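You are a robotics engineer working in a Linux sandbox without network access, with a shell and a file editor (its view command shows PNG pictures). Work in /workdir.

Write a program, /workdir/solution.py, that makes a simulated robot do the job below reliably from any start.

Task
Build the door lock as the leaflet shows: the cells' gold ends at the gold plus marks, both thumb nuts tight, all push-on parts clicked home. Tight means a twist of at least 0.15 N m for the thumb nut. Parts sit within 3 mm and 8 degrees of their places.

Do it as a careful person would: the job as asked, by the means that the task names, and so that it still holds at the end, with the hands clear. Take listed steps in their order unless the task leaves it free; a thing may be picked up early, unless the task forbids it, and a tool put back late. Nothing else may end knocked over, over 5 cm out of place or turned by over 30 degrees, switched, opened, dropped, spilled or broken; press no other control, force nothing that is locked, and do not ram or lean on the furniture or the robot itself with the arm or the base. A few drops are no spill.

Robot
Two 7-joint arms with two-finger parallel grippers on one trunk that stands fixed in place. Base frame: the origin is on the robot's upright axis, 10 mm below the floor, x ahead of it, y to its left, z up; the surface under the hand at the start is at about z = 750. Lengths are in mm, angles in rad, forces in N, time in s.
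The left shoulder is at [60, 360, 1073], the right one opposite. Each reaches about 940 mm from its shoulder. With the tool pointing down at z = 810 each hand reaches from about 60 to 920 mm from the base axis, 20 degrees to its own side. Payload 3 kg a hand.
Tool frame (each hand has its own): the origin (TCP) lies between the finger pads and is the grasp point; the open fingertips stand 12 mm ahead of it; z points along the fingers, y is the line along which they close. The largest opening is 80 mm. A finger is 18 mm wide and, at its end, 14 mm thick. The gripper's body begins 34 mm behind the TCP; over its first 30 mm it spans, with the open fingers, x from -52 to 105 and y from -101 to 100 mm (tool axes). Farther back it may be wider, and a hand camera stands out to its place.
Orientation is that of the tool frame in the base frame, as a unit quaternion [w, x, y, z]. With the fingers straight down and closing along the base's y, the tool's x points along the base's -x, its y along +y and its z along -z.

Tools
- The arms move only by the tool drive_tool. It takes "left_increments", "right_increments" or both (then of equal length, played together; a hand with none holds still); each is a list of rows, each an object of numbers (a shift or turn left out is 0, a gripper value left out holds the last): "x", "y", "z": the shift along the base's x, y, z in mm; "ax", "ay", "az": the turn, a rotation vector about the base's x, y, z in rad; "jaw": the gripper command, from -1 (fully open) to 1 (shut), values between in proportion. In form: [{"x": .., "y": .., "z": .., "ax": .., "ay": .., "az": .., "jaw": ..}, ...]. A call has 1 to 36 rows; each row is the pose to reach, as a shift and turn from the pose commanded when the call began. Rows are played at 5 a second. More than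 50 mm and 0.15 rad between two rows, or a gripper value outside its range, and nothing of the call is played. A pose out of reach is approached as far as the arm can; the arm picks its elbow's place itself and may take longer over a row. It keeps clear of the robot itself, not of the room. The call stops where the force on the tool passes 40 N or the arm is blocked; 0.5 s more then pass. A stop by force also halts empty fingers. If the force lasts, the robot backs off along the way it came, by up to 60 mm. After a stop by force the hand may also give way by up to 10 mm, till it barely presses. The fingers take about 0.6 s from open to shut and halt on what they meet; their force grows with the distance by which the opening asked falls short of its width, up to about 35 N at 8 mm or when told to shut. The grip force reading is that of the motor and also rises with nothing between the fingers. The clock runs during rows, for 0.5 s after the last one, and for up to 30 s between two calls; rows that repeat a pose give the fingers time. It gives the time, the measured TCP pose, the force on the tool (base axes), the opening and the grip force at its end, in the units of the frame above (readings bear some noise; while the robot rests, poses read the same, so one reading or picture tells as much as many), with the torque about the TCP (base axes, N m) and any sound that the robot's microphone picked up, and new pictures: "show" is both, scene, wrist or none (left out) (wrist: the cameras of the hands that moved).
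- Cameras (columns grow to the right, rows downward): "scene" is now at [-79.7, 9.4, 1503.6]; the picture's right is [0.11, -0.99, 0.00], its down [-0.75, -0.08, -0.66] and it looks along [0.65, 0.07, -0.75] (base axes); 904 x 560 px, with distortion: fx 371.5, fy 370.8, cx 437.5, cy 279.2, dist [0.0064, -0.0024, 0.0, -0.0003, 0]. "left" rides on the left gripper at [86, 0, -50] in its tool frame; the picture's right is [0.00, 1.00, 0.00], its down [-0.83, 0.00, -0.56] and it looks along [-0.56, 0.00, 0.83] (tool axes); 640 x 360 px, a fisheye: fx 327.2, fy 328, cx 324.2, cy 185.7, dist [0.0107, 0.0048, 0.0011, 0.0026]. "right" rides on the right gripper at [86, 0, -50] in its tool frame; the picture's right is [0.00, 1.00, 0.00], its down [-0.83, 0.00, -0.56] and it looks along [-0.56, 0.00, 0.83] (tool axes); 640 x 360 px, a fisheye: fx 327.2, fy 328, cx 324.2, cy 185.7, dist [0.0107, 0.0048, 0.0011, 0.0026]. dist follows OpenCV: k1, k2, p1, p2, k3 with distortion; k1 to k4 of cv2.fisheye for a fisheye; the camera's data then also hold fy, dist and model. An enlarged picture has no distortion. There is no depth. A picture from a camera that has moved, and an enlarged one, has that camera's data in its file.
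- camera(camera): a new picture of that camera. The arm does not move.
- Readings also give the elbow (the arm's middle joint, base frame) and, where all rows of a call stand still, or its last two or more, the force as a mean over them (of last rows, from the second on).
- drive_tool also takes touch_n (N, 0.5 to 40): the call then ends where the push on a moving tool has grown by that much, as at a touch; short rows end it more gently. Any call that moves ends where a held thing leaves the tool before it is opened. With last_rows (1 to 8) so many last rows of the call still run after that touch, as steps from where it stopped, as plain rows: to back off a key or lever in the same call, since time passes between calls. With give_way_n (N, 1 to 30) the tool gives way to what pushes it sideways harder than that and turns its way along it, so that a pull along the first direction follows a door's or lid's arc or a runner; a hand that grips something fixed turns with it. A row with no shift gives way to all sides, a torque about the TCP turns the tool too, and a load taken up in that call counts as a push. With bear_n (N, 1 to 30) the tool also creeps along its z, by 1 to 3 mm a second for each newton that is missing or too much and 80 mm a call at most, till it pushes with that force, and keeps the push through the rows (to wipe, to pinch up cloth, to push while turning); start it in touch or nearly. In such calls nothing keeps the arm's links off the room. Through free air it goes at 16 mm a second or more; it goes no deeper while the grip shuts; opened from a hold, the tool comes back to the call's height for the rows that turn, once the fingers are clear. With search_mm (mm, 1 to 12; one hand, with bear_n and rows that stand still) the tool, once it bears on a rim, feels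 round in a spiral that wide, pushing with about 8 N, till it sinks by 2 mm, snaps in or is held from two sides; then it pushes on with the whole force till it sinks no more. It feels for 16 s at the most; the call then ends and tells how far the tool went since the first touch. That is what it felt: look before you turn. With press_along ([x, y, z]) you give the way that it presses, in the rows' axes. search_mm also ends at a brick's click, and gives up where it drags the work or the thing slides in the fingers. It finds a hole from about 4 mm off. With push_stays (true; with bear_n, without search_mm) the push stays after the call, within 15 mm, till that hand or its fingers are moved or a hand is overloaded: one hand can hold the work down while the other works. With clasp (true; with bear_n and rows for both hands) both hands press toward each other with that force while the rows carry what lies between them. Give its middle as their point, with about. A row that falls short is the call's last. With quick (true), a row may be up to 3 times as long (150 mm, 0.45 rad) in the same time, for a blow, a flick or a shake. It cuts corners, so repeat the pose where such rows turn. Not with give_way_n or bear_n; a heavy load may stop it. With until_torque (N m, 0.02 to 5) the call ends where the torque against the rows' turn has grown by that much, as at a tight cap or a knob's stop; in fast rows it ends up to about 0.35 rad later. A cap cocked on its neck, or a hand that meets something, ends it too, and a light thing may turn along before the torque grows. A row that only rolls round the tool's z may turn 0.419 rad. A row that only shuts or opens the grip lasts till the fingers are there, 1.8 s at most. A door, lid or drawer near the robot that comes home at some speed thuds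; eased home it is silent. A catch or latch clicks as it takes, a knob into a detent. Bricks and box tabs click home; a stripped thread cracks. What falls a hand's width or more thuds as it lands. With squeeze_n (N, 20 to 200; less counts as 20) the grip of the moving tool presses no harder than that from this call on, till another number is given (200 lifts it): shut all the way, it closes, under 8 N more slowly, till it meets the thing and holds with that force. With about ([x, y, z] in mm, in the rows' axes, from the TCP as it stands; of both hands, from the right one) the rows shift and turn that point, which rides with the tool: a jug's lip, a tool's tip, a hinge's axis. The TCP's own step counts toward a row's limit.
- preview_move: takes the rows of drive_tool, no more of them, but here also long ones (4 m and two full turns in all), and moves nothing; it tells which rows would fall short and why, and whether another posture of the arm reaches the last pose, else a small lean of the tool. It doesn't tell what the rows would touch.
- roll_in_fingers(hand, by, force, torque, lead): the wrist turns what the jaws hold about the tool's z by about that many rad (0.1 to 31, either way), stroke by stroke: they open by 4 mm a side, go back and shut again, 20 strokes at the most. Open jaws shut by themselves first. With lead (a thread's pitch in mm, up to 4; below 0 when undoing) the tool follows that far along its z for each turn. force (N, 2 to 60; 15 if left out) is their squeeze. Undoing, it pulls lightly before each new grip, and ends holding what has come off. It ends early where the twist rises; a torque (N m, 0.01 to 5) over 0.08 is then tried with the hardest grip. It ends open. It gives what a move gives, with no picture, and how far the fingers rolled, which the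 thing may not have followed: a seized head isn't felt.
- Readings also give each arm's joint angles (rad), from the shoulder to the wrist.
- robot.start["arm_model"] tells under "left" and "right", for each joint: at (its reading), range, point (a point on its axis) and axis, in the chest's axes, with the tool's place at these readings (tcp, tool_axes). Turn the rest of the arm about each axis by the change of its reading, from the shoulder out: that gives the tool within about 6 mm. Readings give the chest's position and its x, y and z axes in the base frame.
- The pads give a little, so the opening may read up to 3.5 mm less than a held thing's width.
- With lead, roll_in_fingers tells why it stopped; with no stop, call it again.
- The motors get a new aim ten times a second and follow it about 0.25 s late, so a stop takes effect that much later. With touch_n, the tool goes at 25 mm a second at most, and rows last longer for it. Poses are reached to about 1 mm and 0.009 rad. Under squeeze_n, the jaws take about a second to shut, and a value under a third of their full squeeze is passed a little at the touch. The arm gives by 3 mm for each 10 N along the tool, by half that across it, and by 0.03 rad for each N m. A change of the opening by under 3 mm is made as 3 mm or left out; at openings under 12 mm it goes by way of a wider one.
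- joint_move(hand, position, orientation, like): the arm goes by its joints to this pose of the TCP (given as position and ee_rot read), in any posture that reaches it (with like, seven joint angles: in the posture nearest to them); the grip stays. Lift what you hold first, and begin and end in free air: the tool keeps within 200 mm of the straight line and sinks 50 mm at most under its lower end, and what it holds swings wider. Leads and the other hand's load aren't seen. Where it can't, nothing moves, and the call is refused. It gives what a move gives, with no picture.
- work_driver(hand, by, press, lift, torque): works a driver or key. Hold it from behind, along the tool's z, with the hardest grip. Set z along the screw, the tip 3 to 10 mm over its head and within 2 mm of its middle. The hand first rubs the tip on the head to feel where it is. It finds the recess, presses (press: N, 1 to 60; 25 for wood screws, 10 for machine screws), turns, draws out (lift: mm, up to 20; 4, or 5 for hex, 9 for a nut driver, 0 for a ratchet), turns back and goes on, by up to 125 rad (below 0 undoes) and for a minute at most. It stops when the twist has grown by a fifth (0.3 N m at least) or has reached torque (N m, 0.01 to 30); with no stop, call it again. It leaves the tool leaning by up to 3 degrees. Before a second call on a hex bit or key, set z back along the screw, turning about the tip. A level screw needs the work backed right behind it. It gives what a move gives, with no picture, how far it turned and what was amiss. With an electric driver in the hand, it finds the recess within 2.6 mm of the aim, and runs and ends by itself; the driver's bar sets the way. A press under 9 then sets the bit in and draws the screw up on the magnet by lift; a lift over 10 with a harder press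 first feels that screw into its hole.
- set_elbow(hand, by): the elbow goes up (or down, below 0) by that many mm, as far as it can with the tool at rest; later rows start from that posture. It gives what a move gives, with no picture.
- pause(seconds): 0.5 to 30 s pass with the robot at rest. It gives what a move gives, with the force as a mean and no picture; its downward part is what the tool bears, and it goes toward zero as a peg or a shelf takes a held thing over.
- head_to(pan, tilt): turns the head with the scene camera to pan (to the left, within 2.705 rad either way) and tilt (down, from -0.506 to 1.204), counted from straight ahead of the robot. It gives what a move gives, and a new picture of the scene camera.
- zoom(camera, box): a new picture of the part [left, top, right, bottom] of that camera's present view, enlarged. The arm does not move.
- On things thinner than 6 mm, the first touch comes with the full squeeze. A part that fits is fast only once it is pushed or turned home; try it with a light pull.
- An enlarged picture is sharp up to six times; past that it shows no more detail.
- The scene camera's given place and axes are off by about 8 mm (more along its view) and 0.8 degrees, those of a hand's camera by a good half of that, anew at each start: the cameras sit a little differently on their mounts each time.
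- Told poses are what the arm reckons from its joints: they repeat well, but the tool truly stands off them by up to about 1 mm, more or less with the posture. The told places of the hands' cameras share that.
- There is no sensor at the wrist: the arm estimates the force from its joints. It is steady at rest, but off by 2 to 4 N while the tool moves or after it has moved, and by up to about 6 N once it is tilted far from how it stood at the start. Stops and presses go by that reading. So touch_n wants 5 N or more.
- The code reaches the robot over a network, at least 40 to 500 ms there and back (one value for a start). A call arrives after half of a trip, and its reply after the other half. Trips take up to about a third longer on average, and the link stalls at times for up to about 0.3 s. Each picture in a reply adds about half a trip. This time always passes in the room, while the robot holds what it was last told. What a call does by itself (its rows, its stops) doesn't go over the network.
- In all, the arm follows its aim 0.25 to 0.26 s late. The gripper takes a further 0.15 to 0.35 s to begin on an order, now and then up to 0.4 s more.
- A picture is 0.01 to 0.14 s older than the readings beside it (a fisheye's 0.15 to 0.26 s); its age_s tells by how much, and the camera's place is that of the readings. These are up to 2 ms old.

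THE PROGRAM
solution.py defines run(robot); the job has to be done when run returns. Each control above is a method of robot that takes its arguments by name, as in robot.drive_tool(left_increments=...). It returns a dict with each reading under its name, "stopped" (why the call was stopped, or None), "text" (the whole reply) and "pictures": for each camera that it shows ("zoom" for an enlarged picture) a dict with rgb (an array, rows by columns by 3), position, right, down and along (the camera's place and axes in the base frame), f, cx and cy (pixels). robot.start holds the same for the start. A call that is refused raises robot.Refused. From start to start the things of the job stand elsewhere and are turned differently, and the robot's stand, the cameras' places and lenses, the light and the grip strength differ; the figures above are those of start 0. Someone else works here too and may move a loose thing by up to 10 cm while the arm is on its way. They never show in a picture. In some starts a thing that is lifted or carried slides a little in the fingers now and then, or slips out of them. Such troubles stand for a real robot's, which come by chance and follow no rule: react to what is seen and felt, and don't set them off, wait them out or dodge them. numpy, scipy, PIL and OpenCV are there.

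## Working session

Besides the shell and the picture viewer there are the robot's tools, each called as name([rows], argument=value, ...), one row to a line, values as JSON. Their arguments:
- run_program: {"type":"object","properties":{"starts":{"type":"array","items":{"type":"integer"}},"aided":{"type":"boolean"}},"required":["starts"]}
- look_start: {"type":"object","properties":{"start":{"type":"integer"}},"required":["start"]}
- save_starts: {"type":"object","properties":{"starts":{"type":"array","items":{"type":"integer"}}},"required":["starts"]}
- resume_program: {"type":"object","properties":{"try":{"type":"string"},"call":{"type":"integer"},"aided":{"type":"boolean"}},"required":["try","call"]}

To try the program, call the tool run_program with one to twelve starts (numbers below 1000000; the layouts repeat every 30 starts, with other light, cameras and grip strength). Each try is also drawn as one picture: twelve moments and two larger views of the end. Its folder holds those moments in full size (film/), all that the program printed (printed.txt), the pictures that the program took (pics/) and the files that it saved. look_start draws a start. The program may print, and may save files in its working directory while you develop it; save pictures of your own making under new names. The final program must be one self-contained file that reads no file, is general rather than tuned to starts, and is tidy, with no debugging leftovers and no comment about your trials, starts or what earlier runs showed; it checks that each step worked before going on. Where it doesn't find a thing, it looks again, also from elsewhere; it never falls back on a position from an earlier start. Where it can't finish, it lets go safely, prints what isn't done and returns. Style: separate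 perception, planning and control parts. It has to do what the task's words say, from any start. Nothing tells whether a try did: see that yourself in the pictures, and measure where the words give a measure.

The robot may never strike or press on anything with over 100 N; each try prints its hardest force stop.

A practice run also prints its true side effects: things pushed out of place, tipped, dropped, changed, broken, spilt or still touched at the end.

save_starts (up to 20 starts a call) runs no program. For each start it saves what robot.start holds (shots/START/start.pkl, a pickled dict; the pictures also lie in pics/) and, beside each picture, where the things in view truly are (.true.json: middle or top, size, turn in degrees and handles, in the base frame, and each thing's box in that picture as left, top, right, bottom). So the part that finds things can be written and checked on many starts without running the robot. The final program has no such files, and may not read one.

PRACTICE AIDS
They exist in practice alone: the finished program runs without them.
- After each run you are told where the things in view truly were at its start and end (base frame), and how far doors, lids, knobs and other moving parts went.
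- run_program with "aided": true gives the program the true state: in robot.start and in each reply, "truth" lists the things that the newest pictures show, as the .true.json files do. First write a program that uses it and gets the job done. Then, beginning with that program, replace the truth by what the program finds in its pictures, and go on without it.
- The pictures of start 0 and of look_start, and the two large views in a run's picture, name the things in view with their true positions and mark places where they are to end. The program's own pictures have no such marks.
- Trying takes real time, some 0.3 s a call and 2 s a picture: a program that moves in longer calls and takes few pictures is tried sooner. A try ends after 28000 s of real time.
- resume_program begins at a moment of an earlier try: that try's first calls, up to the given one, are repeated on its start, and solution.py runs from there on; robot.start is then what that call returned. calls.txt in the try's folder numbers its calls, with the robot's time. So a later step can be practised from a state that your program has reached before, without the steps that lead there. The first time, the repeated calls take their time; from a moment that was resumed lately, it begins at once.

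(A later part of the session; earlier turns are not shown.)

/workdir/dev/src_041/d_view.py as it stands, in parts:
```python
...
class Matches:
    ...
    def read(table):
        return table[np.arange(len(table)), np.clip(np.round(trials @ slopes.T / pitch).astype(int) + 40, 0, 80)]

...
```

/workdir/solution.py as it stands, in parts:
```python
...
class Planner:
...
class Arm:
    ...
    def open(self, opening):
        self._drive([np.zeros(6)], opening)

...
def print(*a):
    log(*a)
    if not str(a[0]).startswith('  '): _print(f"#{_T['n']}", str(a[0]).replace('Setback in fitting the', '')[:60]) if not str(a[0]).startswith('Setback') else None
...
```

View /tmp/a.png

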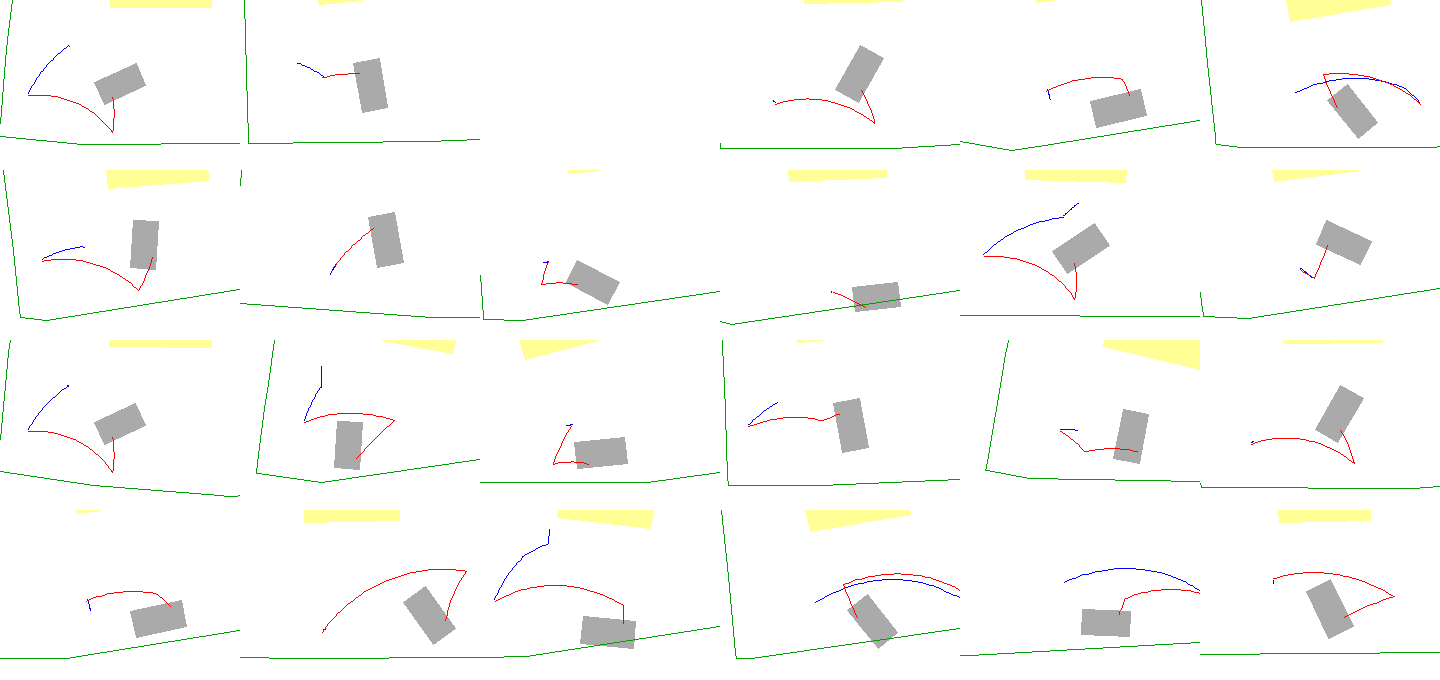

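```bash
cd /workdir
cat src/d_view.py src/f_calib.py; cat > dev/lint.py <<'E'
import ast,re,collections
s=open('/workdir/solution.py').read(); t=ast.parse(s)
words=collections.Counter([n.id for n in ast.walk(t) if isinstance(n,ast.Name) and isinstance(n.ctx,ast.Load)]+[n.attr for n in ast.walk(t) if isinstance(n,ast.Attribute) and isinstance(n.ctx,ast.Load)])
for n in ast.walk(t):
    names=[n.name] if isinstance(n,(ast.FunctionDef,ast.ClassDef)) else [a.asname or a.name for a in n.names] if isinstance(n,(ast.Import,ast.ImportFrom)) else [n.id] if isinstance(n,ast.Name) and isinstance(n.ctx,ast.Store) else [n.attr] if isinstance(n,ast.Attribute) and isinstance(n.ctx,ast.Store) else []
    for x in names:
        if not words[x] and x not in('_','__init__'): print('unused',x,n.lineno)
    if isinstance(n,ast.FunctionDef):
        L={m.id for m in ast.walk(n) if isinstance(m,ast.Name) and isinstance(m.ctx,ast.Load)}
        for x in [a.arg for a in n.args.args]+[m.id for m in ast.walk(n) if isinstance(m,ast.Name) and isinstance(m.ctx,ast.Store)]:
            if x not in L and x not in('_','self'): print('unused local',n.name,x)
L=s.splitlines(); print(len(L),'lines; >120:',sum(len(l)>120 for l in L),'max',max(map(len,L)))
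for i,l in enumerate(L):
    if l!=l.rstrip(): print('trailing',i+1)
    if re.match(r'(def|class|@)',l) and not L[i-1].startswith('@') and (L[i-1] or L[i-2]) and not L[i-2].startswith('# =='): print('spacing',i+1,l)
    if not l and not L[i-1] and not L[i-2]: print('3 blanks',i+1)
E
dev/mk.sh && python dev/lint.py
```

```text
# =====================================================================================
# Perception
# =====================================================================================

@dataclass
class Camera:
    """How a camera truly sits on its mount, and how white looks to it."""
    mount_error: np.ndarray = field(default_factory=lambda: np.zeros(6))
    white: np.ndarray = field(default_factory=lambda: np.full(3, 230.0))


class View:
    """An enlarged picture, which has no distortion, its camera's pose, and the bodies known to block the sight."""

    def __init__(self, picture, camera, blockers=()):
        axes = np.array([picture["right"], picture["down"], picture["along"]], float).T
        self.told = pose(picture["position"], Rotation.from_matrix(axes).as_matrix())
        self.picture, self.camera, self.blockers = picture, camera, blockers
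        self.pose = nudged(self.told, camera.mount_error)
        self.rgb = picture["rgb"]
        self.f = picture["f"]
        self.centre = np.array([picture["cx"], picture["cy"]])
        self.size = np.array(self.rgb.shape[1::-1])

    @property
    def eye(self):
        return self.pose[:3, 3]

    @cached_property
    def smooth(self):
        return cv2.GaussianBlur(self.rgb.astype(np.float32), (0, 0), 1.0)

    def around(self, point, radius):
        """The part of the view within radius mm of the point."""
        middle, half = np.clip(self.project(point), 0, self.size), radius / self.pixel_size(point) + 8
        (left, top), (right, bottom) = np.clip([middle - half, middle + half], 0, self.size).astype(int)
        cx, cy = self.centre - (left, top)
        return View(dict(self.picture, rgb=self.rgb[top:bottom, left:right], cx=cx, cy=cy), self.camera, self.blockers)

    def behind(self, *bodies):
        return View(self.picture, self.camera, (*self.blockers, *bodies))

    def moved(self, shift):
        return View(dict(self.picture, position=self.told[:3, 3] + shift), self.camera, self.blockers)

    def project(self, points, camera=None):
        local = apply(inverse(self.pose if camera is None else camera), points)
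        return local[..., :2] / np.maximum(local[..., 2:], 1.0) * self.f + self.centre

    def on_level(self, pixels, height, up=Z):
        """The points at that height along up which show at the pixels."""
        pixels = (np.asarray(pixels, float) - self.centre) / self.f
        rays = np.concatenate([pixels, np.ones_like(pixels[..., :1])], axis=-1) @ self.pose[:3, :3].T
        return self.eye + rays * (height - self.eye @ up) / (rays @ up)[..., None]

    def pixel_size(self, points):
        return apply(inverse(self.pose), points)[..., 2] / self.f

    def contains(self, pixels, margin=3):
        return np.all((pixels > margin) & (pixels < self.size - 1 - margin), axis=-1)

    def colours(self, pixels):
        grid = np.atleast_2d(pixels).astype(np.float32)
        grid = grid[None] if grid.ndim == 2 else grid
        found = cv2.remap(self.smooth, grid[..., 0], grid[..., 1], cv2.INTER_LINEAR, borderMode=cv2.BORDER_REPLICATE)
        return found.reshape(*np.shape(pixels)[:-1], 3)

    def shows(self, body, own):
        """Which of these points of the body are in sight."""
        points = body.to_world(own)
        seen = self.contains(self.project(points))
        for blocker, margin in [(blocker, 1.0) for blocker in self.blockers] + [(body, -0.25)]:
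            seen[seen] = ~blocker.hides(points[seen], self.eye, margin)
        return seen

    def edges_of(self, body, most=2000):
        """The body's edge points in sight: their rows in the shape, own places, pixels and normals in the picture."""
        own, tangent, seen = body.shape.outline(body.to_own(self.eye))
        seen[seen] = self.shows(body, own[seen])
        rows = np.flatnonzero(seen)
        rows = rows[np.linspace(0, len(rows) - 1, min(most, len(rows))).round().astype(int)]
        own, tangent = own[rows], tangent[rows]
        pixels = self.project(body.to_world(own))
        along = unit(self.project(body.to_world(own + 0.1 * tangent)) - pixels)
        return rows, own, pixels, along[:, ::-1] * (1, -1)


@dataclass
class Matches:
    """Edge points of a body, each with the nearby edge that a view shows."""
    view: View
    rows: np.ndarray
    own: np.ndarray
    normals: np.ndarray
    found: np.ndarray
    weights: np.ndarray
    pixel_size: np.ndarray

    def misses(self, body, camera=None):
        """How far, in mm, each edge point lies off its edge."""
        pixels = self.view.project(body.to_world(self.own), camera)
        return np.sum((pixels - self.found) * self.normals, axis=1) * self.pixel_size


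def match_edges(view, body, reach):
    """Searches across each edge of the body, by about reach mm, for a step in colour."""
    rows, own, pixels, normals = view.edges_of(body)
    pixel_size = view.pixel_size(body.to_world(own))
    if len(rows) == 0:
        return Matches(view, rows, own, normals, pixels, np.zeros(0), pixel_size)
    spread = np.maximum(reach / pixel_size, 1.2)[:, None]
    half = int(min(2 * np.median(spread), 60)) + 3
    steps = np.arange(-half - 1, half + 2)
    track = pixels[:, None] + steps[None, :, None] * normals[:, None]
    along = (normals[:, ::-1] * (1, -1))[:, None]
    profile = sum(view.colours(track + k * along) for k in (-1.5, 0, 1.5)) / 3
    step = np.linalg.norm(profile[:, 2:] - profile[:, :-2], axis=2) / 2
    strength = step / (step + 3.0)
    peak = (step[:, 1:-1] > step[:, :-2]) & (step[:, 1:-1] >= step[:, 2:])
    merit = peak * strength[:, 1:-1] ** 2 * np.exp(-0.5 * (steps[2:-2] / spread) ** 2)
    each, best = np.arange(len(rows)), merit.argmax(axis=1)
    before, top, after = (step[each, best + k] for k in range(3))
    shift = steps[best + 2] + np.clip(0.5 * (after - before) / (2 * top - before - after + 1e-6), -0.5, 0.5)
    found = pixels + shift[:, None] * normals
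    weights = strength[each, best + 1] ** 2 * (merit[each, best] > 0.01) * view.contains(found)
    return Matches(view, rows, own, normals, found, weights, pixel_size)


EDGE_NOISE = 0.35      # mm; well above a single point's noise, since neighbours err alike


def robust_step(misses_at, weights, reach, values, spreads, centre=0.0):
    """One damped Gauss-Newton step on values, which are known beforehand to lie within spreads of centre."""
    spreads = np.asarray(spreads, float)
    misses = misses_at(values)
    slopes = np.array([(misses_at(values + 1e-3 * spread * direction) - misses) / 1e-3
                       for spread, direction in zip(spreads, np.eye(len(values)))]).T
    change = np.zeros(len(values))
    for _ in range(4):
        left = misses + slopes @ change
        weight = weights / (1 + (left / (0.5 * reach)) ** 2) ** 2 / EDGE_NOISE ** 2
        normal = slopes.T @ (slopes * weight[:, None]) + np.eye(len(values))
        change = -np.linalg.solve(normal, slopes.T @ (weight * misses) + (values - centre) / spreads)
    return values + change * spreads


def support(matches, body, tolerance=0.3):
    """The share of the body's edges in sight that the pictures bear out."""
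    count = sum(len(m.rows) for m in matches)
    near = [np.abs(m.misses(body)) < np.maximum(tolerance, 1.2 * m.pixel_size) for m in matches]
    return sum(np.sum((m.weights > 0.1) & close) for m, close in zip(matches, near)) / max(count, 20)


def edge_profiles(matches, steps):
    """How clearly an edge runs along each edge point at each step, in mm, across it."""
    across, along = matches.normals[:, None], matches.normals[:, None, ::-1] * (1, -1)
    track = matches.found[:, None] + (steps / matches.pixel_size[:, None])[..., None] * across
    rise, stray = (np.sum((matches.view.colours(track + way) - matches.view.colours(track - way)) ** 2, axis=2) / 4
                   for way in (across, along))
    whole = rise + stray + 1e-6
    level = 2.0 + 0.5 * gaussian_filter1d(np.sqrt(whole), 3, axis=1)
    return (rise / whole) ** 3 * whole / (whole + level ** 2)


def expected_edges(view, body, most):
    """Matches that take each edge to be just where the body has it."""
    rows, own, pixels, normals = view.edges_of(body, most)
    return Matches(view, rows, own, normals, pixels, np.ones(len(rows)), view.pixel_size(body.to_world(own)))


def clarity(view, body):
    """How clearly, on the whole, the view shows edges that run along those of the body."""
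    edges = expected_edges(view, body, 400)
    return edge_profiles(edges, np.linspace(-0.3, 0.3, 5)).max(axis=1).mean() if len(edges.rows) > 10 else 0.0


def likeness(views, body):
    """How well the views bear out the body's edges, both by where they run and by how clear they are."""
    share = support([match_edges(view, body, 0.3) for view in views], body)
    return (share + np.mean([clarity(view, body) for view in views])) / 2


def best_basin(views, moved, change, spreads, scatter):
    """Climbs the edge profiles from many changes scattered round this one, and returns the best that it comes to."""
    matches = [m for m in (expected_edges(view, moved(change), 500 // len(views)) for view in views) if len(m.rows)]
    if not matches:
        return change
    slopes = np.array([np.concatenate([m.misses(moved(change + 1e-3 * step)) for m in matches]) / 1e-3
                       for step in np.diag(spreads)]).T
    doubt = max(scatter * norm(slopes) / np.sqrt(len(slopes)), 1.2)
    steps = np.linspace(-3.5, 3.5, 81) * doubt
    pitch, apart = steps[1] - steps[0], steps[:, None] - steps
    profiles = np.vstack([edge_profiles(m, steps) for m in matches])
    trials = scatter * np.random.default_rng(0).normal(size=(300, len(spreads))) * np.linspace(0, 1.5, 300)[:, None]

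    def read(table):
        return table[np.arange(len(table)), np.clip(np.round(trials @ slopes.T / pitch).astype(int) + 40, 0, 80)]

    for blur in np.geomspace(0.8 * doubt, max(0.25, 1.3 * pitch), 12):
        kernel = np.exp(-0.5 * (apart / blur) ** 2) * pitch / (2.5 * blur)
        strength = profiles @ kernel
        pull = profiles @ (kernel * apart) / (strength + 0.05)
        trust = 50 / (len(slopes) * blur ** 2)
        normal = 0.6 * trust * slopes.T @ slopes + np.eye(len(spreads))
        trials += np.linalg.solve(normal, (trust * read(pull) @ slopes - trials - change / spreads).T).T
    merit = 150 * read(strength).mean(axis=1) - 0.5 * np.sum((trials + change / spreads) ** 2, axis=1)
    return change + trials[merit.argmax()] * spreads


def fit_body(views, body, spreads, frame=None):
    """Moves the body onto its edges in the views. Returns the body and its support.

    It may shift and turn by about spreads, along and about the axes of frame. A seventh spread frees its size.
    """
    frame = pose(body.position) if frame is None else frame
    in_frame = inverse(frame) @ body.pose

    def moved(change):
        return Body(body.shape, nudged(frame, change) @ in_frame, body.scale * (1 + sum(change[6:])))

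    spreads, change = np.array(spreads, float), np.zeros(len(spreads))
    for scatter in (1.0, 0.4):
        change = best_basin(views, moved, change, spreads, scatter)
    for reach in (0.6, 0.4, 0.3, 0.3):
        matches = [match_edges(view, moved(change), reach) for view in views]
        change = robust_step(lambda c: np.concatenate([m.misses(moved(c)) for m in matches]),
                             np.concatenate([m.weights for m in matches]), reach, change, spreads)
    return moved(change), support(matches, moved(change))


class EdgeMap:
    """How clearly each place of a view lies on an edge of each direction, at a coarser pixel size."""
    DIRECTIONS = 8

    def __init__(self, view, shrink, reach):
        self.view, self.shrink = view, max(shrink, 1.0)
        self.reach = int(reach / self.shrink) + 1
        image = cv2.GaussianBlur(view.rgb.astype(np.float32), (0, 0), max(0.5 * self.shrink, 0.8))
        image = cv2.resize(image, None, fx=1 / self.shrink, fy=1 / self.shrink, interpolation=cv2.INTER_LINEAR)
        across, down = (cv2.Scharr(image, cv2.CV_32F, *order) / 32 for order in ((1, 0), (0, 1)))
        whole = np.sqrt(np.sum(across ** 2 + down ** 2, axis=2)) + 1e-6
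        level = 3.0 + 0.6 * cv2.GaussianBlur(whole, (0, 0), 2.5)
        layers = []
        for angle in np.arange(self.DIRECTIONS) * np.pi / self.DIRECTIONS:
            part = np.linalg.norm(across * np.cos(angle) + down * np.sin(angle), axis=2)
            layers.append(np.pad((part / whole) ** 8 * whole ** 2 / (whole ** 2 + level ** 2), (self.reach, self.reach + 2)))
        self.layers = np.array(layers, np.float32)

    def _cells(self, body, most):
        """The layer, column and row of each of the body's edge points in sight."""
        _, _, pixels, normals = self.view.edges_of(body, most)
        layers = np.round(np.arctan2(normals[:, 1], normals[:, 0]) / np.pi * self.DIRECTIONS) % self.DIRECTIONS
        return np.c_[layers, np.round((pixels + 0.5) / self.shrink - 0.5)].astype(int)

    def _tally(self, layers, cells):
        """The mean of the layers over the cells, for each shift within the reach."""
        side = 2 * self.reach + 1
        total = np.zeros((side, side), np.float32)
        for layer, u, v in cells:
            total += layers[layer, v:v + side, u:u + side]
        return total / max(len(cells), 20)

    def scores(self, body):
        """How well the body's edges are borne out at each shift within the reach."""
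        return self._tally(self.layers, self._cells(body, 160))

    def scan(self, body, up):
        """Slides the body, at right angles to up, as far as the reach. Returns the best score and the body there."""
        own, scores = self.view.edges_of(body)[1], self.scores(body)
        v, u = np.unravel_index(scores.argmax(), scores.shape)
        middle = body.to_world(own.mean(axis=0)) if len(own) else body.middle
        pixel = self.view.project(middle) + (np.array([u, v]) - self.reach) * self.shrink
        return scores[v, u], body.at(shifted(body.pose, self.view.on_level(pixel, middle @ up, up) - middle))


def search_level(view, bodies, radius, grain=0.7, up=Z):
    """Tries each body, slid on its level by up to radius mm. Returns (score, body) pairs, the best first."""
    pixel_size = view.pixel_size(bodies[0].middle)
    edge_map = EdgeMap(view, grain / pixel_size, radius / pixel_size)
    return sorted((edge_map.scan(body, up) for body in bodies), key=lambda found: -found[0])


@dataclass
class Fix:
    """A body as it is taken to be, where its edges truly show in a view, and the support for that."""
    body: Body
    matches: Matches
    support: float


def lock_on(view, body, radius):
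    """The fix on a body whose place in the view is only roughly known."""
    middle = body.to_world(view.edges_of(body)[1].mean(axis=0))
    toward = view.eye - middle
    guesses = [body.at(shifted(body.pose, toward * share)) for share in np.linspace(-0.16, 0.16, 17)]
    grain = norm(toward) / 120
    frame = pose(middle, view.pose[:3, :3])
    fits = [fit_body([view], guess, (grain, grain, 3 * grain, 0.01, 0.01, 0.012), frame)
            for _, guess in search_level(view, guesses, radius, grain, frame[:3, 2])[:6]]
    best, share = max(fits, key=lambda fit: fit[1])
    return Fix(body, match_edges(view, best, 0.3), share)


MOUNT_SPREADS = np.array((5, 5, 8, 0.008, 0.008, 0.008))
POSTURE_SPREADS = (0.4, 0.4, 0.4, 0.002, 0.002, 0.002)


def fit_mount(on_fingers, on_case):
    """How a hand's camera truly sits, from fixes on its own fingers and on the case. Returns that and the case."""
    def case_at(values):
        case = on_case[0].body
        return Body(case.shape, nudged(case.pose, values[6:12]), case.scale * (1 + values[12]))

    def misses_at(values):
        bodies = [fix.body for fix in on_fingers] + [case_at(values)] * len(on_case)
        postures = [np.zeros(6)] * len(on_fingers) + list(values[13:].reshape(-1, 6))
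        return np.concatenate([m.misses(body, nudged(nudged(m.view.told, values), posture))
                               for m, body, posture in zip(matches, bodies, postures)])

    matches = [fix.matches for fix in on_fingers + on_case]
    spreads = np.r_[MOUNT_SPREADS, 30, 30, 15, 0.001, 0.001, 0.05, 0.03, POSTURE_SPREADS * len(on_case)]
    values, weights = np.zeros(len(spreads)), np.concatenate([m.weights for m in matches])
    for reach in (100, 30, 3, 1, 0.5, 0.5):
        values = robust_step(misses_at, weights, reach, values, spreads)
    return values[:6], case_at(values)


def fit_head_mount(view, seen, case):
    """How the head's camera truly sits, from where it saw the case and where that is known to be."""
    matches, values = match_edges(view, seen, 1.0), np.zeros(6)
    for reach in (100, 30, 3, 1, 1):
        values = robust_step(lambda error: matches.misses(case, nudged(view.told, error)),
                             0.1 * matches.weights, reach, values, 1.7 * MOUNT_SPREADS)
    return values


def grey_of(view, case):
    """The colour of the case's floor, by which one camera's white is carried over to another."""
    return np.median(colours_on(view, case, CASE.patches["grey"]), axis=0)


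def plus_ends(views, case):
    """For each cell's row, whether its gold plus mark is toward the case's +y (1) or -y (-1)."""
    def gold(x, end):
        places = np.add(grid(range(-6, 7), range(-5, 6), FLOOR), (x, CELL_MIDDLE + end * MARK_OFFSET, 0))
        return np.sum(has_colour(np.vstack([np.zeros(3), *(colours_on(view, case, places) for view in views)]), ["gold"]))

    return [1 if gold(x, 1) > gold(x, -1) else -1 for x in CELL_ROWS]


def foot_first(view, sensor):
    """The sensor, flipped if need be so that its foot is the chamfered end, whose shade changes at two sharp creases."""
    facing = unit(view.eye - sensor.middle) @ sensor.pose[:3, 2]
    if abs(facing) < 0.5:
        return sensor
    sensor = sensor.flipped() if facing > 0 else sensor
    x, y, _ = sensor.to_own(view.eye)
    outward = np.array([direction(np.arctan2(y, x) + angle) for angle in np.linspace(-0.9, 0.9, 37)])
    along = SENSOR_CHAMFER * np.arange(-22, 13)[:, None] / 10
    places = outward[:, None] * (SENSOR_RADIUS + along) + Z * (SENSOR_CHAMFER + along)
    shades = gaussian_filter1d(view.colours(view.project(sensor.to_world(places))), 2, axis=0)
    steps = np.linalg.norm(np.diff(shades, axis=1), axis=2)
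    shares = np.convolve(np.mean(steps / (steps.sum(axis=1, keepdims=True) + 5), axis=0), np.ones(3), "same")
    creased = np.max(shares[6:-16] + shares[16:-6] - 2 * shares[11:-11])
    return sensor if creased > 0.28 else sensor.flipped()
unused COVER_TOP 414
2568 lines; >120: 58 max 139
spacing 1360 class Scene:
```

```bash
cd /workdir && cp -r src dev/src_042pre && awk 'length>120{print FILENAME":"FNR":"$0}' src/*.py | sed 's/^src\///'
```

```text
b_shape.py:29:        ends = [box[:2] for box in self.boxes] + [((x - r, y - r, z0), (x + r, y + r, z1)) for x, y, r, z0, z1, _ in self.rods]
c_parts.py:18:        shape.mark(x - 6.5, x + 6.5, plus - 5.8, plus + 5.8, FLOOR).mark(x - 4.6, x + 4.6, minus - 1.25, minus + 1.25, FLOOR)
c_parts.py:132:        """Of the bodies that look like this one, that which is turned most nearly as the wanted pose; a cell, most upright."""
c_parts.py:159:BLACK_GEAR = Kind("black gear", gear_shape(32, 19.4, 3.45, 6.7).rod(0, 0, 5.5, 19, 26, 0.3).rod(0, 0, 3.9, 26, 36.65, 1.2),
c_parts.py:165:             {"grey": grid((-5, 3), (-4, 4), 16), "red": grid((-11,), (-5, 0, 5), 15.3), "white": grid((19, 24), (0,), 11)},
c_parts.py:171:BUTTON = Kind("button", Shape(0.8).rod(0, 0, 10.47, 3.3, 12.55, 1.2, WHOLE).rod(0, 0, 4, 0, 3.3, 0.3, "sides foot"), ROUND,
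c_parts.py:204:    """The seats in the leaflet's order. plus_ends tells for each cell's row whether its plus mark is toward +y or -y."""
d_view.py:246:            layers.append(np.pad((part / whole) ** 8 * whole ** 2 / (whole ** 2 + level ** 2), (self.reach, self.reach + 2)))
e_survey.py:65:    """A new sighting of the part from close by. Glare and shadows may draw a fit aside, so others are tried next to it."""
e_survey.py:122:        """How each pixel differs in brightness and tint from the table, whose tone changes slowly across the picture."""
e_survey.py:129:            sums = cv2.resize(np.dstack([tone * bare[..., None], bare]), None, fx=0.125, fy=0.125, interpolation=cv2.INTER_AREA)
e_survey.py:151:        wall = Shape().box(0, 150, -3, norm(left - right) + 3, 0, 340, show="").placed(pose(rotation=turn(Y * LEAFLET_LEAN)))
e_survey.py:182:        sightings = [part for kind in dict.fromkeys(kinds) for tilt in kind.postures for part in self._sightings(kind, tilt, scales)]
f_calib.py:65:        return np.sum(has_colour(np.vstack([np.zeros(3), *(colours_on(view, case, places) for view in views)]), ["gold"]))
f_calib.py:71:    """The sensor, flipped if need be so that its foot is the chamfered end, whose shade changes at two sharp creases."""
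f_search.py:29:    """Fits the body to views from different postures of the arm, which disagree a little. Returns the views made to agree, and it."""
f_search.py:32:        misses = np.array([fit_body([view], body, (shift,) * 3 + (angle / 3,) * 3, frame)[0].middle for view in views]) - body.middle
f_search.py:40:    """An edge map for the search for one kind. Its colours count too; edges that known bodies account for count little."""
f_search.py:47:        borders = np.abs(cv2.GaussianBlur(self.tint, (0, 0), 1.5) - 0.5) < 0.3 * set(kind.patches).isdisjoint(CASE.patches)
f_search.py:71:        """A function that tries the part, in a given rotation, at every place near middle, and gives the best score and body."""
f_search.py:103:        """How much deeper than the fits' errors allow the body reaches into the table, the case's floor or a known body."""
f_search.py:112:        fits = [fit_body(views, self.last.at(guess.pose @ flat_pose(0, 0, 0, k * self.kind.repeat / 3)), spreads, pose(guess.middle))
f_search.py:117:        tinted = np.mean([has_colour(view.colours(view.project(inside)) / view.camera.white, self.kind.patches) for view in views])
f_search.py:124:        """The likeliest sighting of the part near the point: lying anyhow, or on one of its sides, or one of those turned round."""
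f_search.py:134:        places = leading(map(rough, orientations(self.kind, 0.53)), 2, lambda a, b: norm(a.middle - b.middle) > 0.8 * a.radius)
f_search.py:137:        tried += examine([fine(turn(Z * yaw) @ side) for yaw in stations(0, FULL_TURN, 0.1) for side in QUARTER_TURNS[:6]], 3)
g_scene.py:61:        guesses = [lock.at(nudged(frame, np.r_[0, 0, 0, Z * yaw]) @ inverse(frame) @ lock.pose) for yaw in np.arange(-5, 6) * 0.02]
g_scene.py:92:        return [replace(self.lock.body, shape=CASE.shape)] + [self.seated(other) for other in self.filled if other is not seat]
g_scene.py:113:        return parts if len(parts) == sum(seat.kind is self.stray.kind for seat in self.seats if seat not in self.filled) else []
g_scene.py:140:        return [part.body for part in [self.lock] + self.loose if part not in (None, but, self.held)] + self.clutter + self.leaflet
h_reach.py:61:        return min(wrist_bend + 0.5, 1.95 - wrist_bend, 0.62 - sideways, self.TWIST_RANGE - twist - 0.8 * sideways) > spare / 100
h_reach.py:135:            grips += Grip(nudged(pivot, np.r_[0, 0, 0, Y * lean]) @ pose(Z * (5 - FINGERTIP)), width, 0.9 * rise).variants()
h_reach.py:149:    """How pads at x and z close on these points, all in the tool's axes: their middle, width and hold. None if they slip."""
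h_reach.py:231:        return np.array([min(points[:, 2].min() - self.scene.level + 1, FAR)] + [body.distance(points) for body in near])
h_reach.py:240:                self.strains[key] = (np.sum(4 / (gaps + 0.5) - 4 / (gaps.max() + 0.5)) + (twist / 3) ** 4 + 2 * norm(lean) +
h_reach.py:261:                costs = [(grip.weakness + self.strain(reach, part.body.pose @ grip.pose, grip.opening, here), reach, grip)
h_reach.py:289:        ranked = [(k, i) for k, i in zip(*np.unravel_index(costs.argsort(axis=None), costs.shape)) if rooms[k, i] > room / 3]
h_reach.py:295:        return [places[i] for i in np.unique(np.linspace(0, 1, count, endpoint=False) ** 2.5 * len(places) // 1).astype(int)[:len(places)]]
h_reach.py:311:        ways = [(cost + grip.weakness, rotation, grip) for grip in grips for cost, rotation in ways_to_right(part.body, grip)]
h_reach.py:358:            return next(filter(promises, filter(None, (self.best_move(part, takes, [place]) for place in places))), None)
h_reach.py:383:        return next((tool for tool in tools if self.strain(reach, shifted(tool, Z * 3), grip.opening, self.scene.bodies()) < np.inf), None)
h_reach.py:387:        options = [(reach, reach.twisted(point + Z * (FINGERTIP + 1), twist)) for reach in self.reaches for twist in np.arange(-6, 7) / 4]
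h_reach.py:394:        tools = [tool_pose(point, heading, lean * direction(azimuth - np.pi / 2)) @ pose((0.675 * height - 52, 0, -height))
h_reach.py:396:        return min(((self.strain(reach, tool, 80, self.scene.bodies()), tool) for tool in tools), key=lambda pair: pair[0])
h_reach.py:403:            options[reach] = [self.viewpoint(reach, point, height, middle + side + np.array([0, -0.5, 0.5])) for side in (-1.9, 0, 1.9)]
h_reach.py:423:        floorplan = Floorplan(self.scene.table_rim, [body for body in self.scene.bodies() if body not in self.scene.leaflet])
h_reach.py:426:            drawn_in = [reach.tool_at(np.r_[min(where[0], limit), where[1:]]) for where in map(reach.coordinates, (start, end))]
m_control.py:36:        columns = np.linspace(*np.clip(lens["cx"] + lens["f"] * np.array((-0.94, 0.94)), 3, lens["rgb"].shape[1] - 3), 5)
m_control.py:117:            poses = [tool for start, end in zip((self.aim, *targets), targets) for tool in self.reach.path(start, end, step)]
m_control.py:139:            self.rig.move("joint_move", hand=self.name, position=self.rest[:3, 3].tolist(), like=self.rest_joints.tolist(),
m_control.py:163:        """Lowers the tool toward the level, feeling for the way if need be. Returns whether it came within slack of it."""
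m_control.py:173:        """Presses down harder by steps, giving way to the side, till the force is reached or something clicks; then lets up."""
p_job.py:48:        """Works through the seats; after a setback, also through those whose parts it may have upset. Returns what is left."""
p_job.py:88:        case = Body(seen.shape, nudged(first.pose, offset(first.pose, second.pose) / 2), (first.scale + second.scale) / 2)
p_job.py:101:        """Calibrates a hand's camera on the case and, before two backgrounds, its fingers. Returns the case and views of it."""
p_job.py:277:        arm.follow([shifted(arm.aim, way * share - Z * self.DRAGGING_PUSH / arm.STIFFNESS) for share in np.linspace(0, 1, 16)])
p_job.py:325:            if self.see_load() < 0.56 or tilt_of(load.hold @ move.grip.pose) > 0.15 or abs(arm.width - load.width) > 1.5:
p_job.py:414:            nut, share = fit_body([before, arm.look(nut.corners, 25)], nut, (1.5, 1.5, 1 if levels else 3, 0.005, 0.005, 0.001))
```

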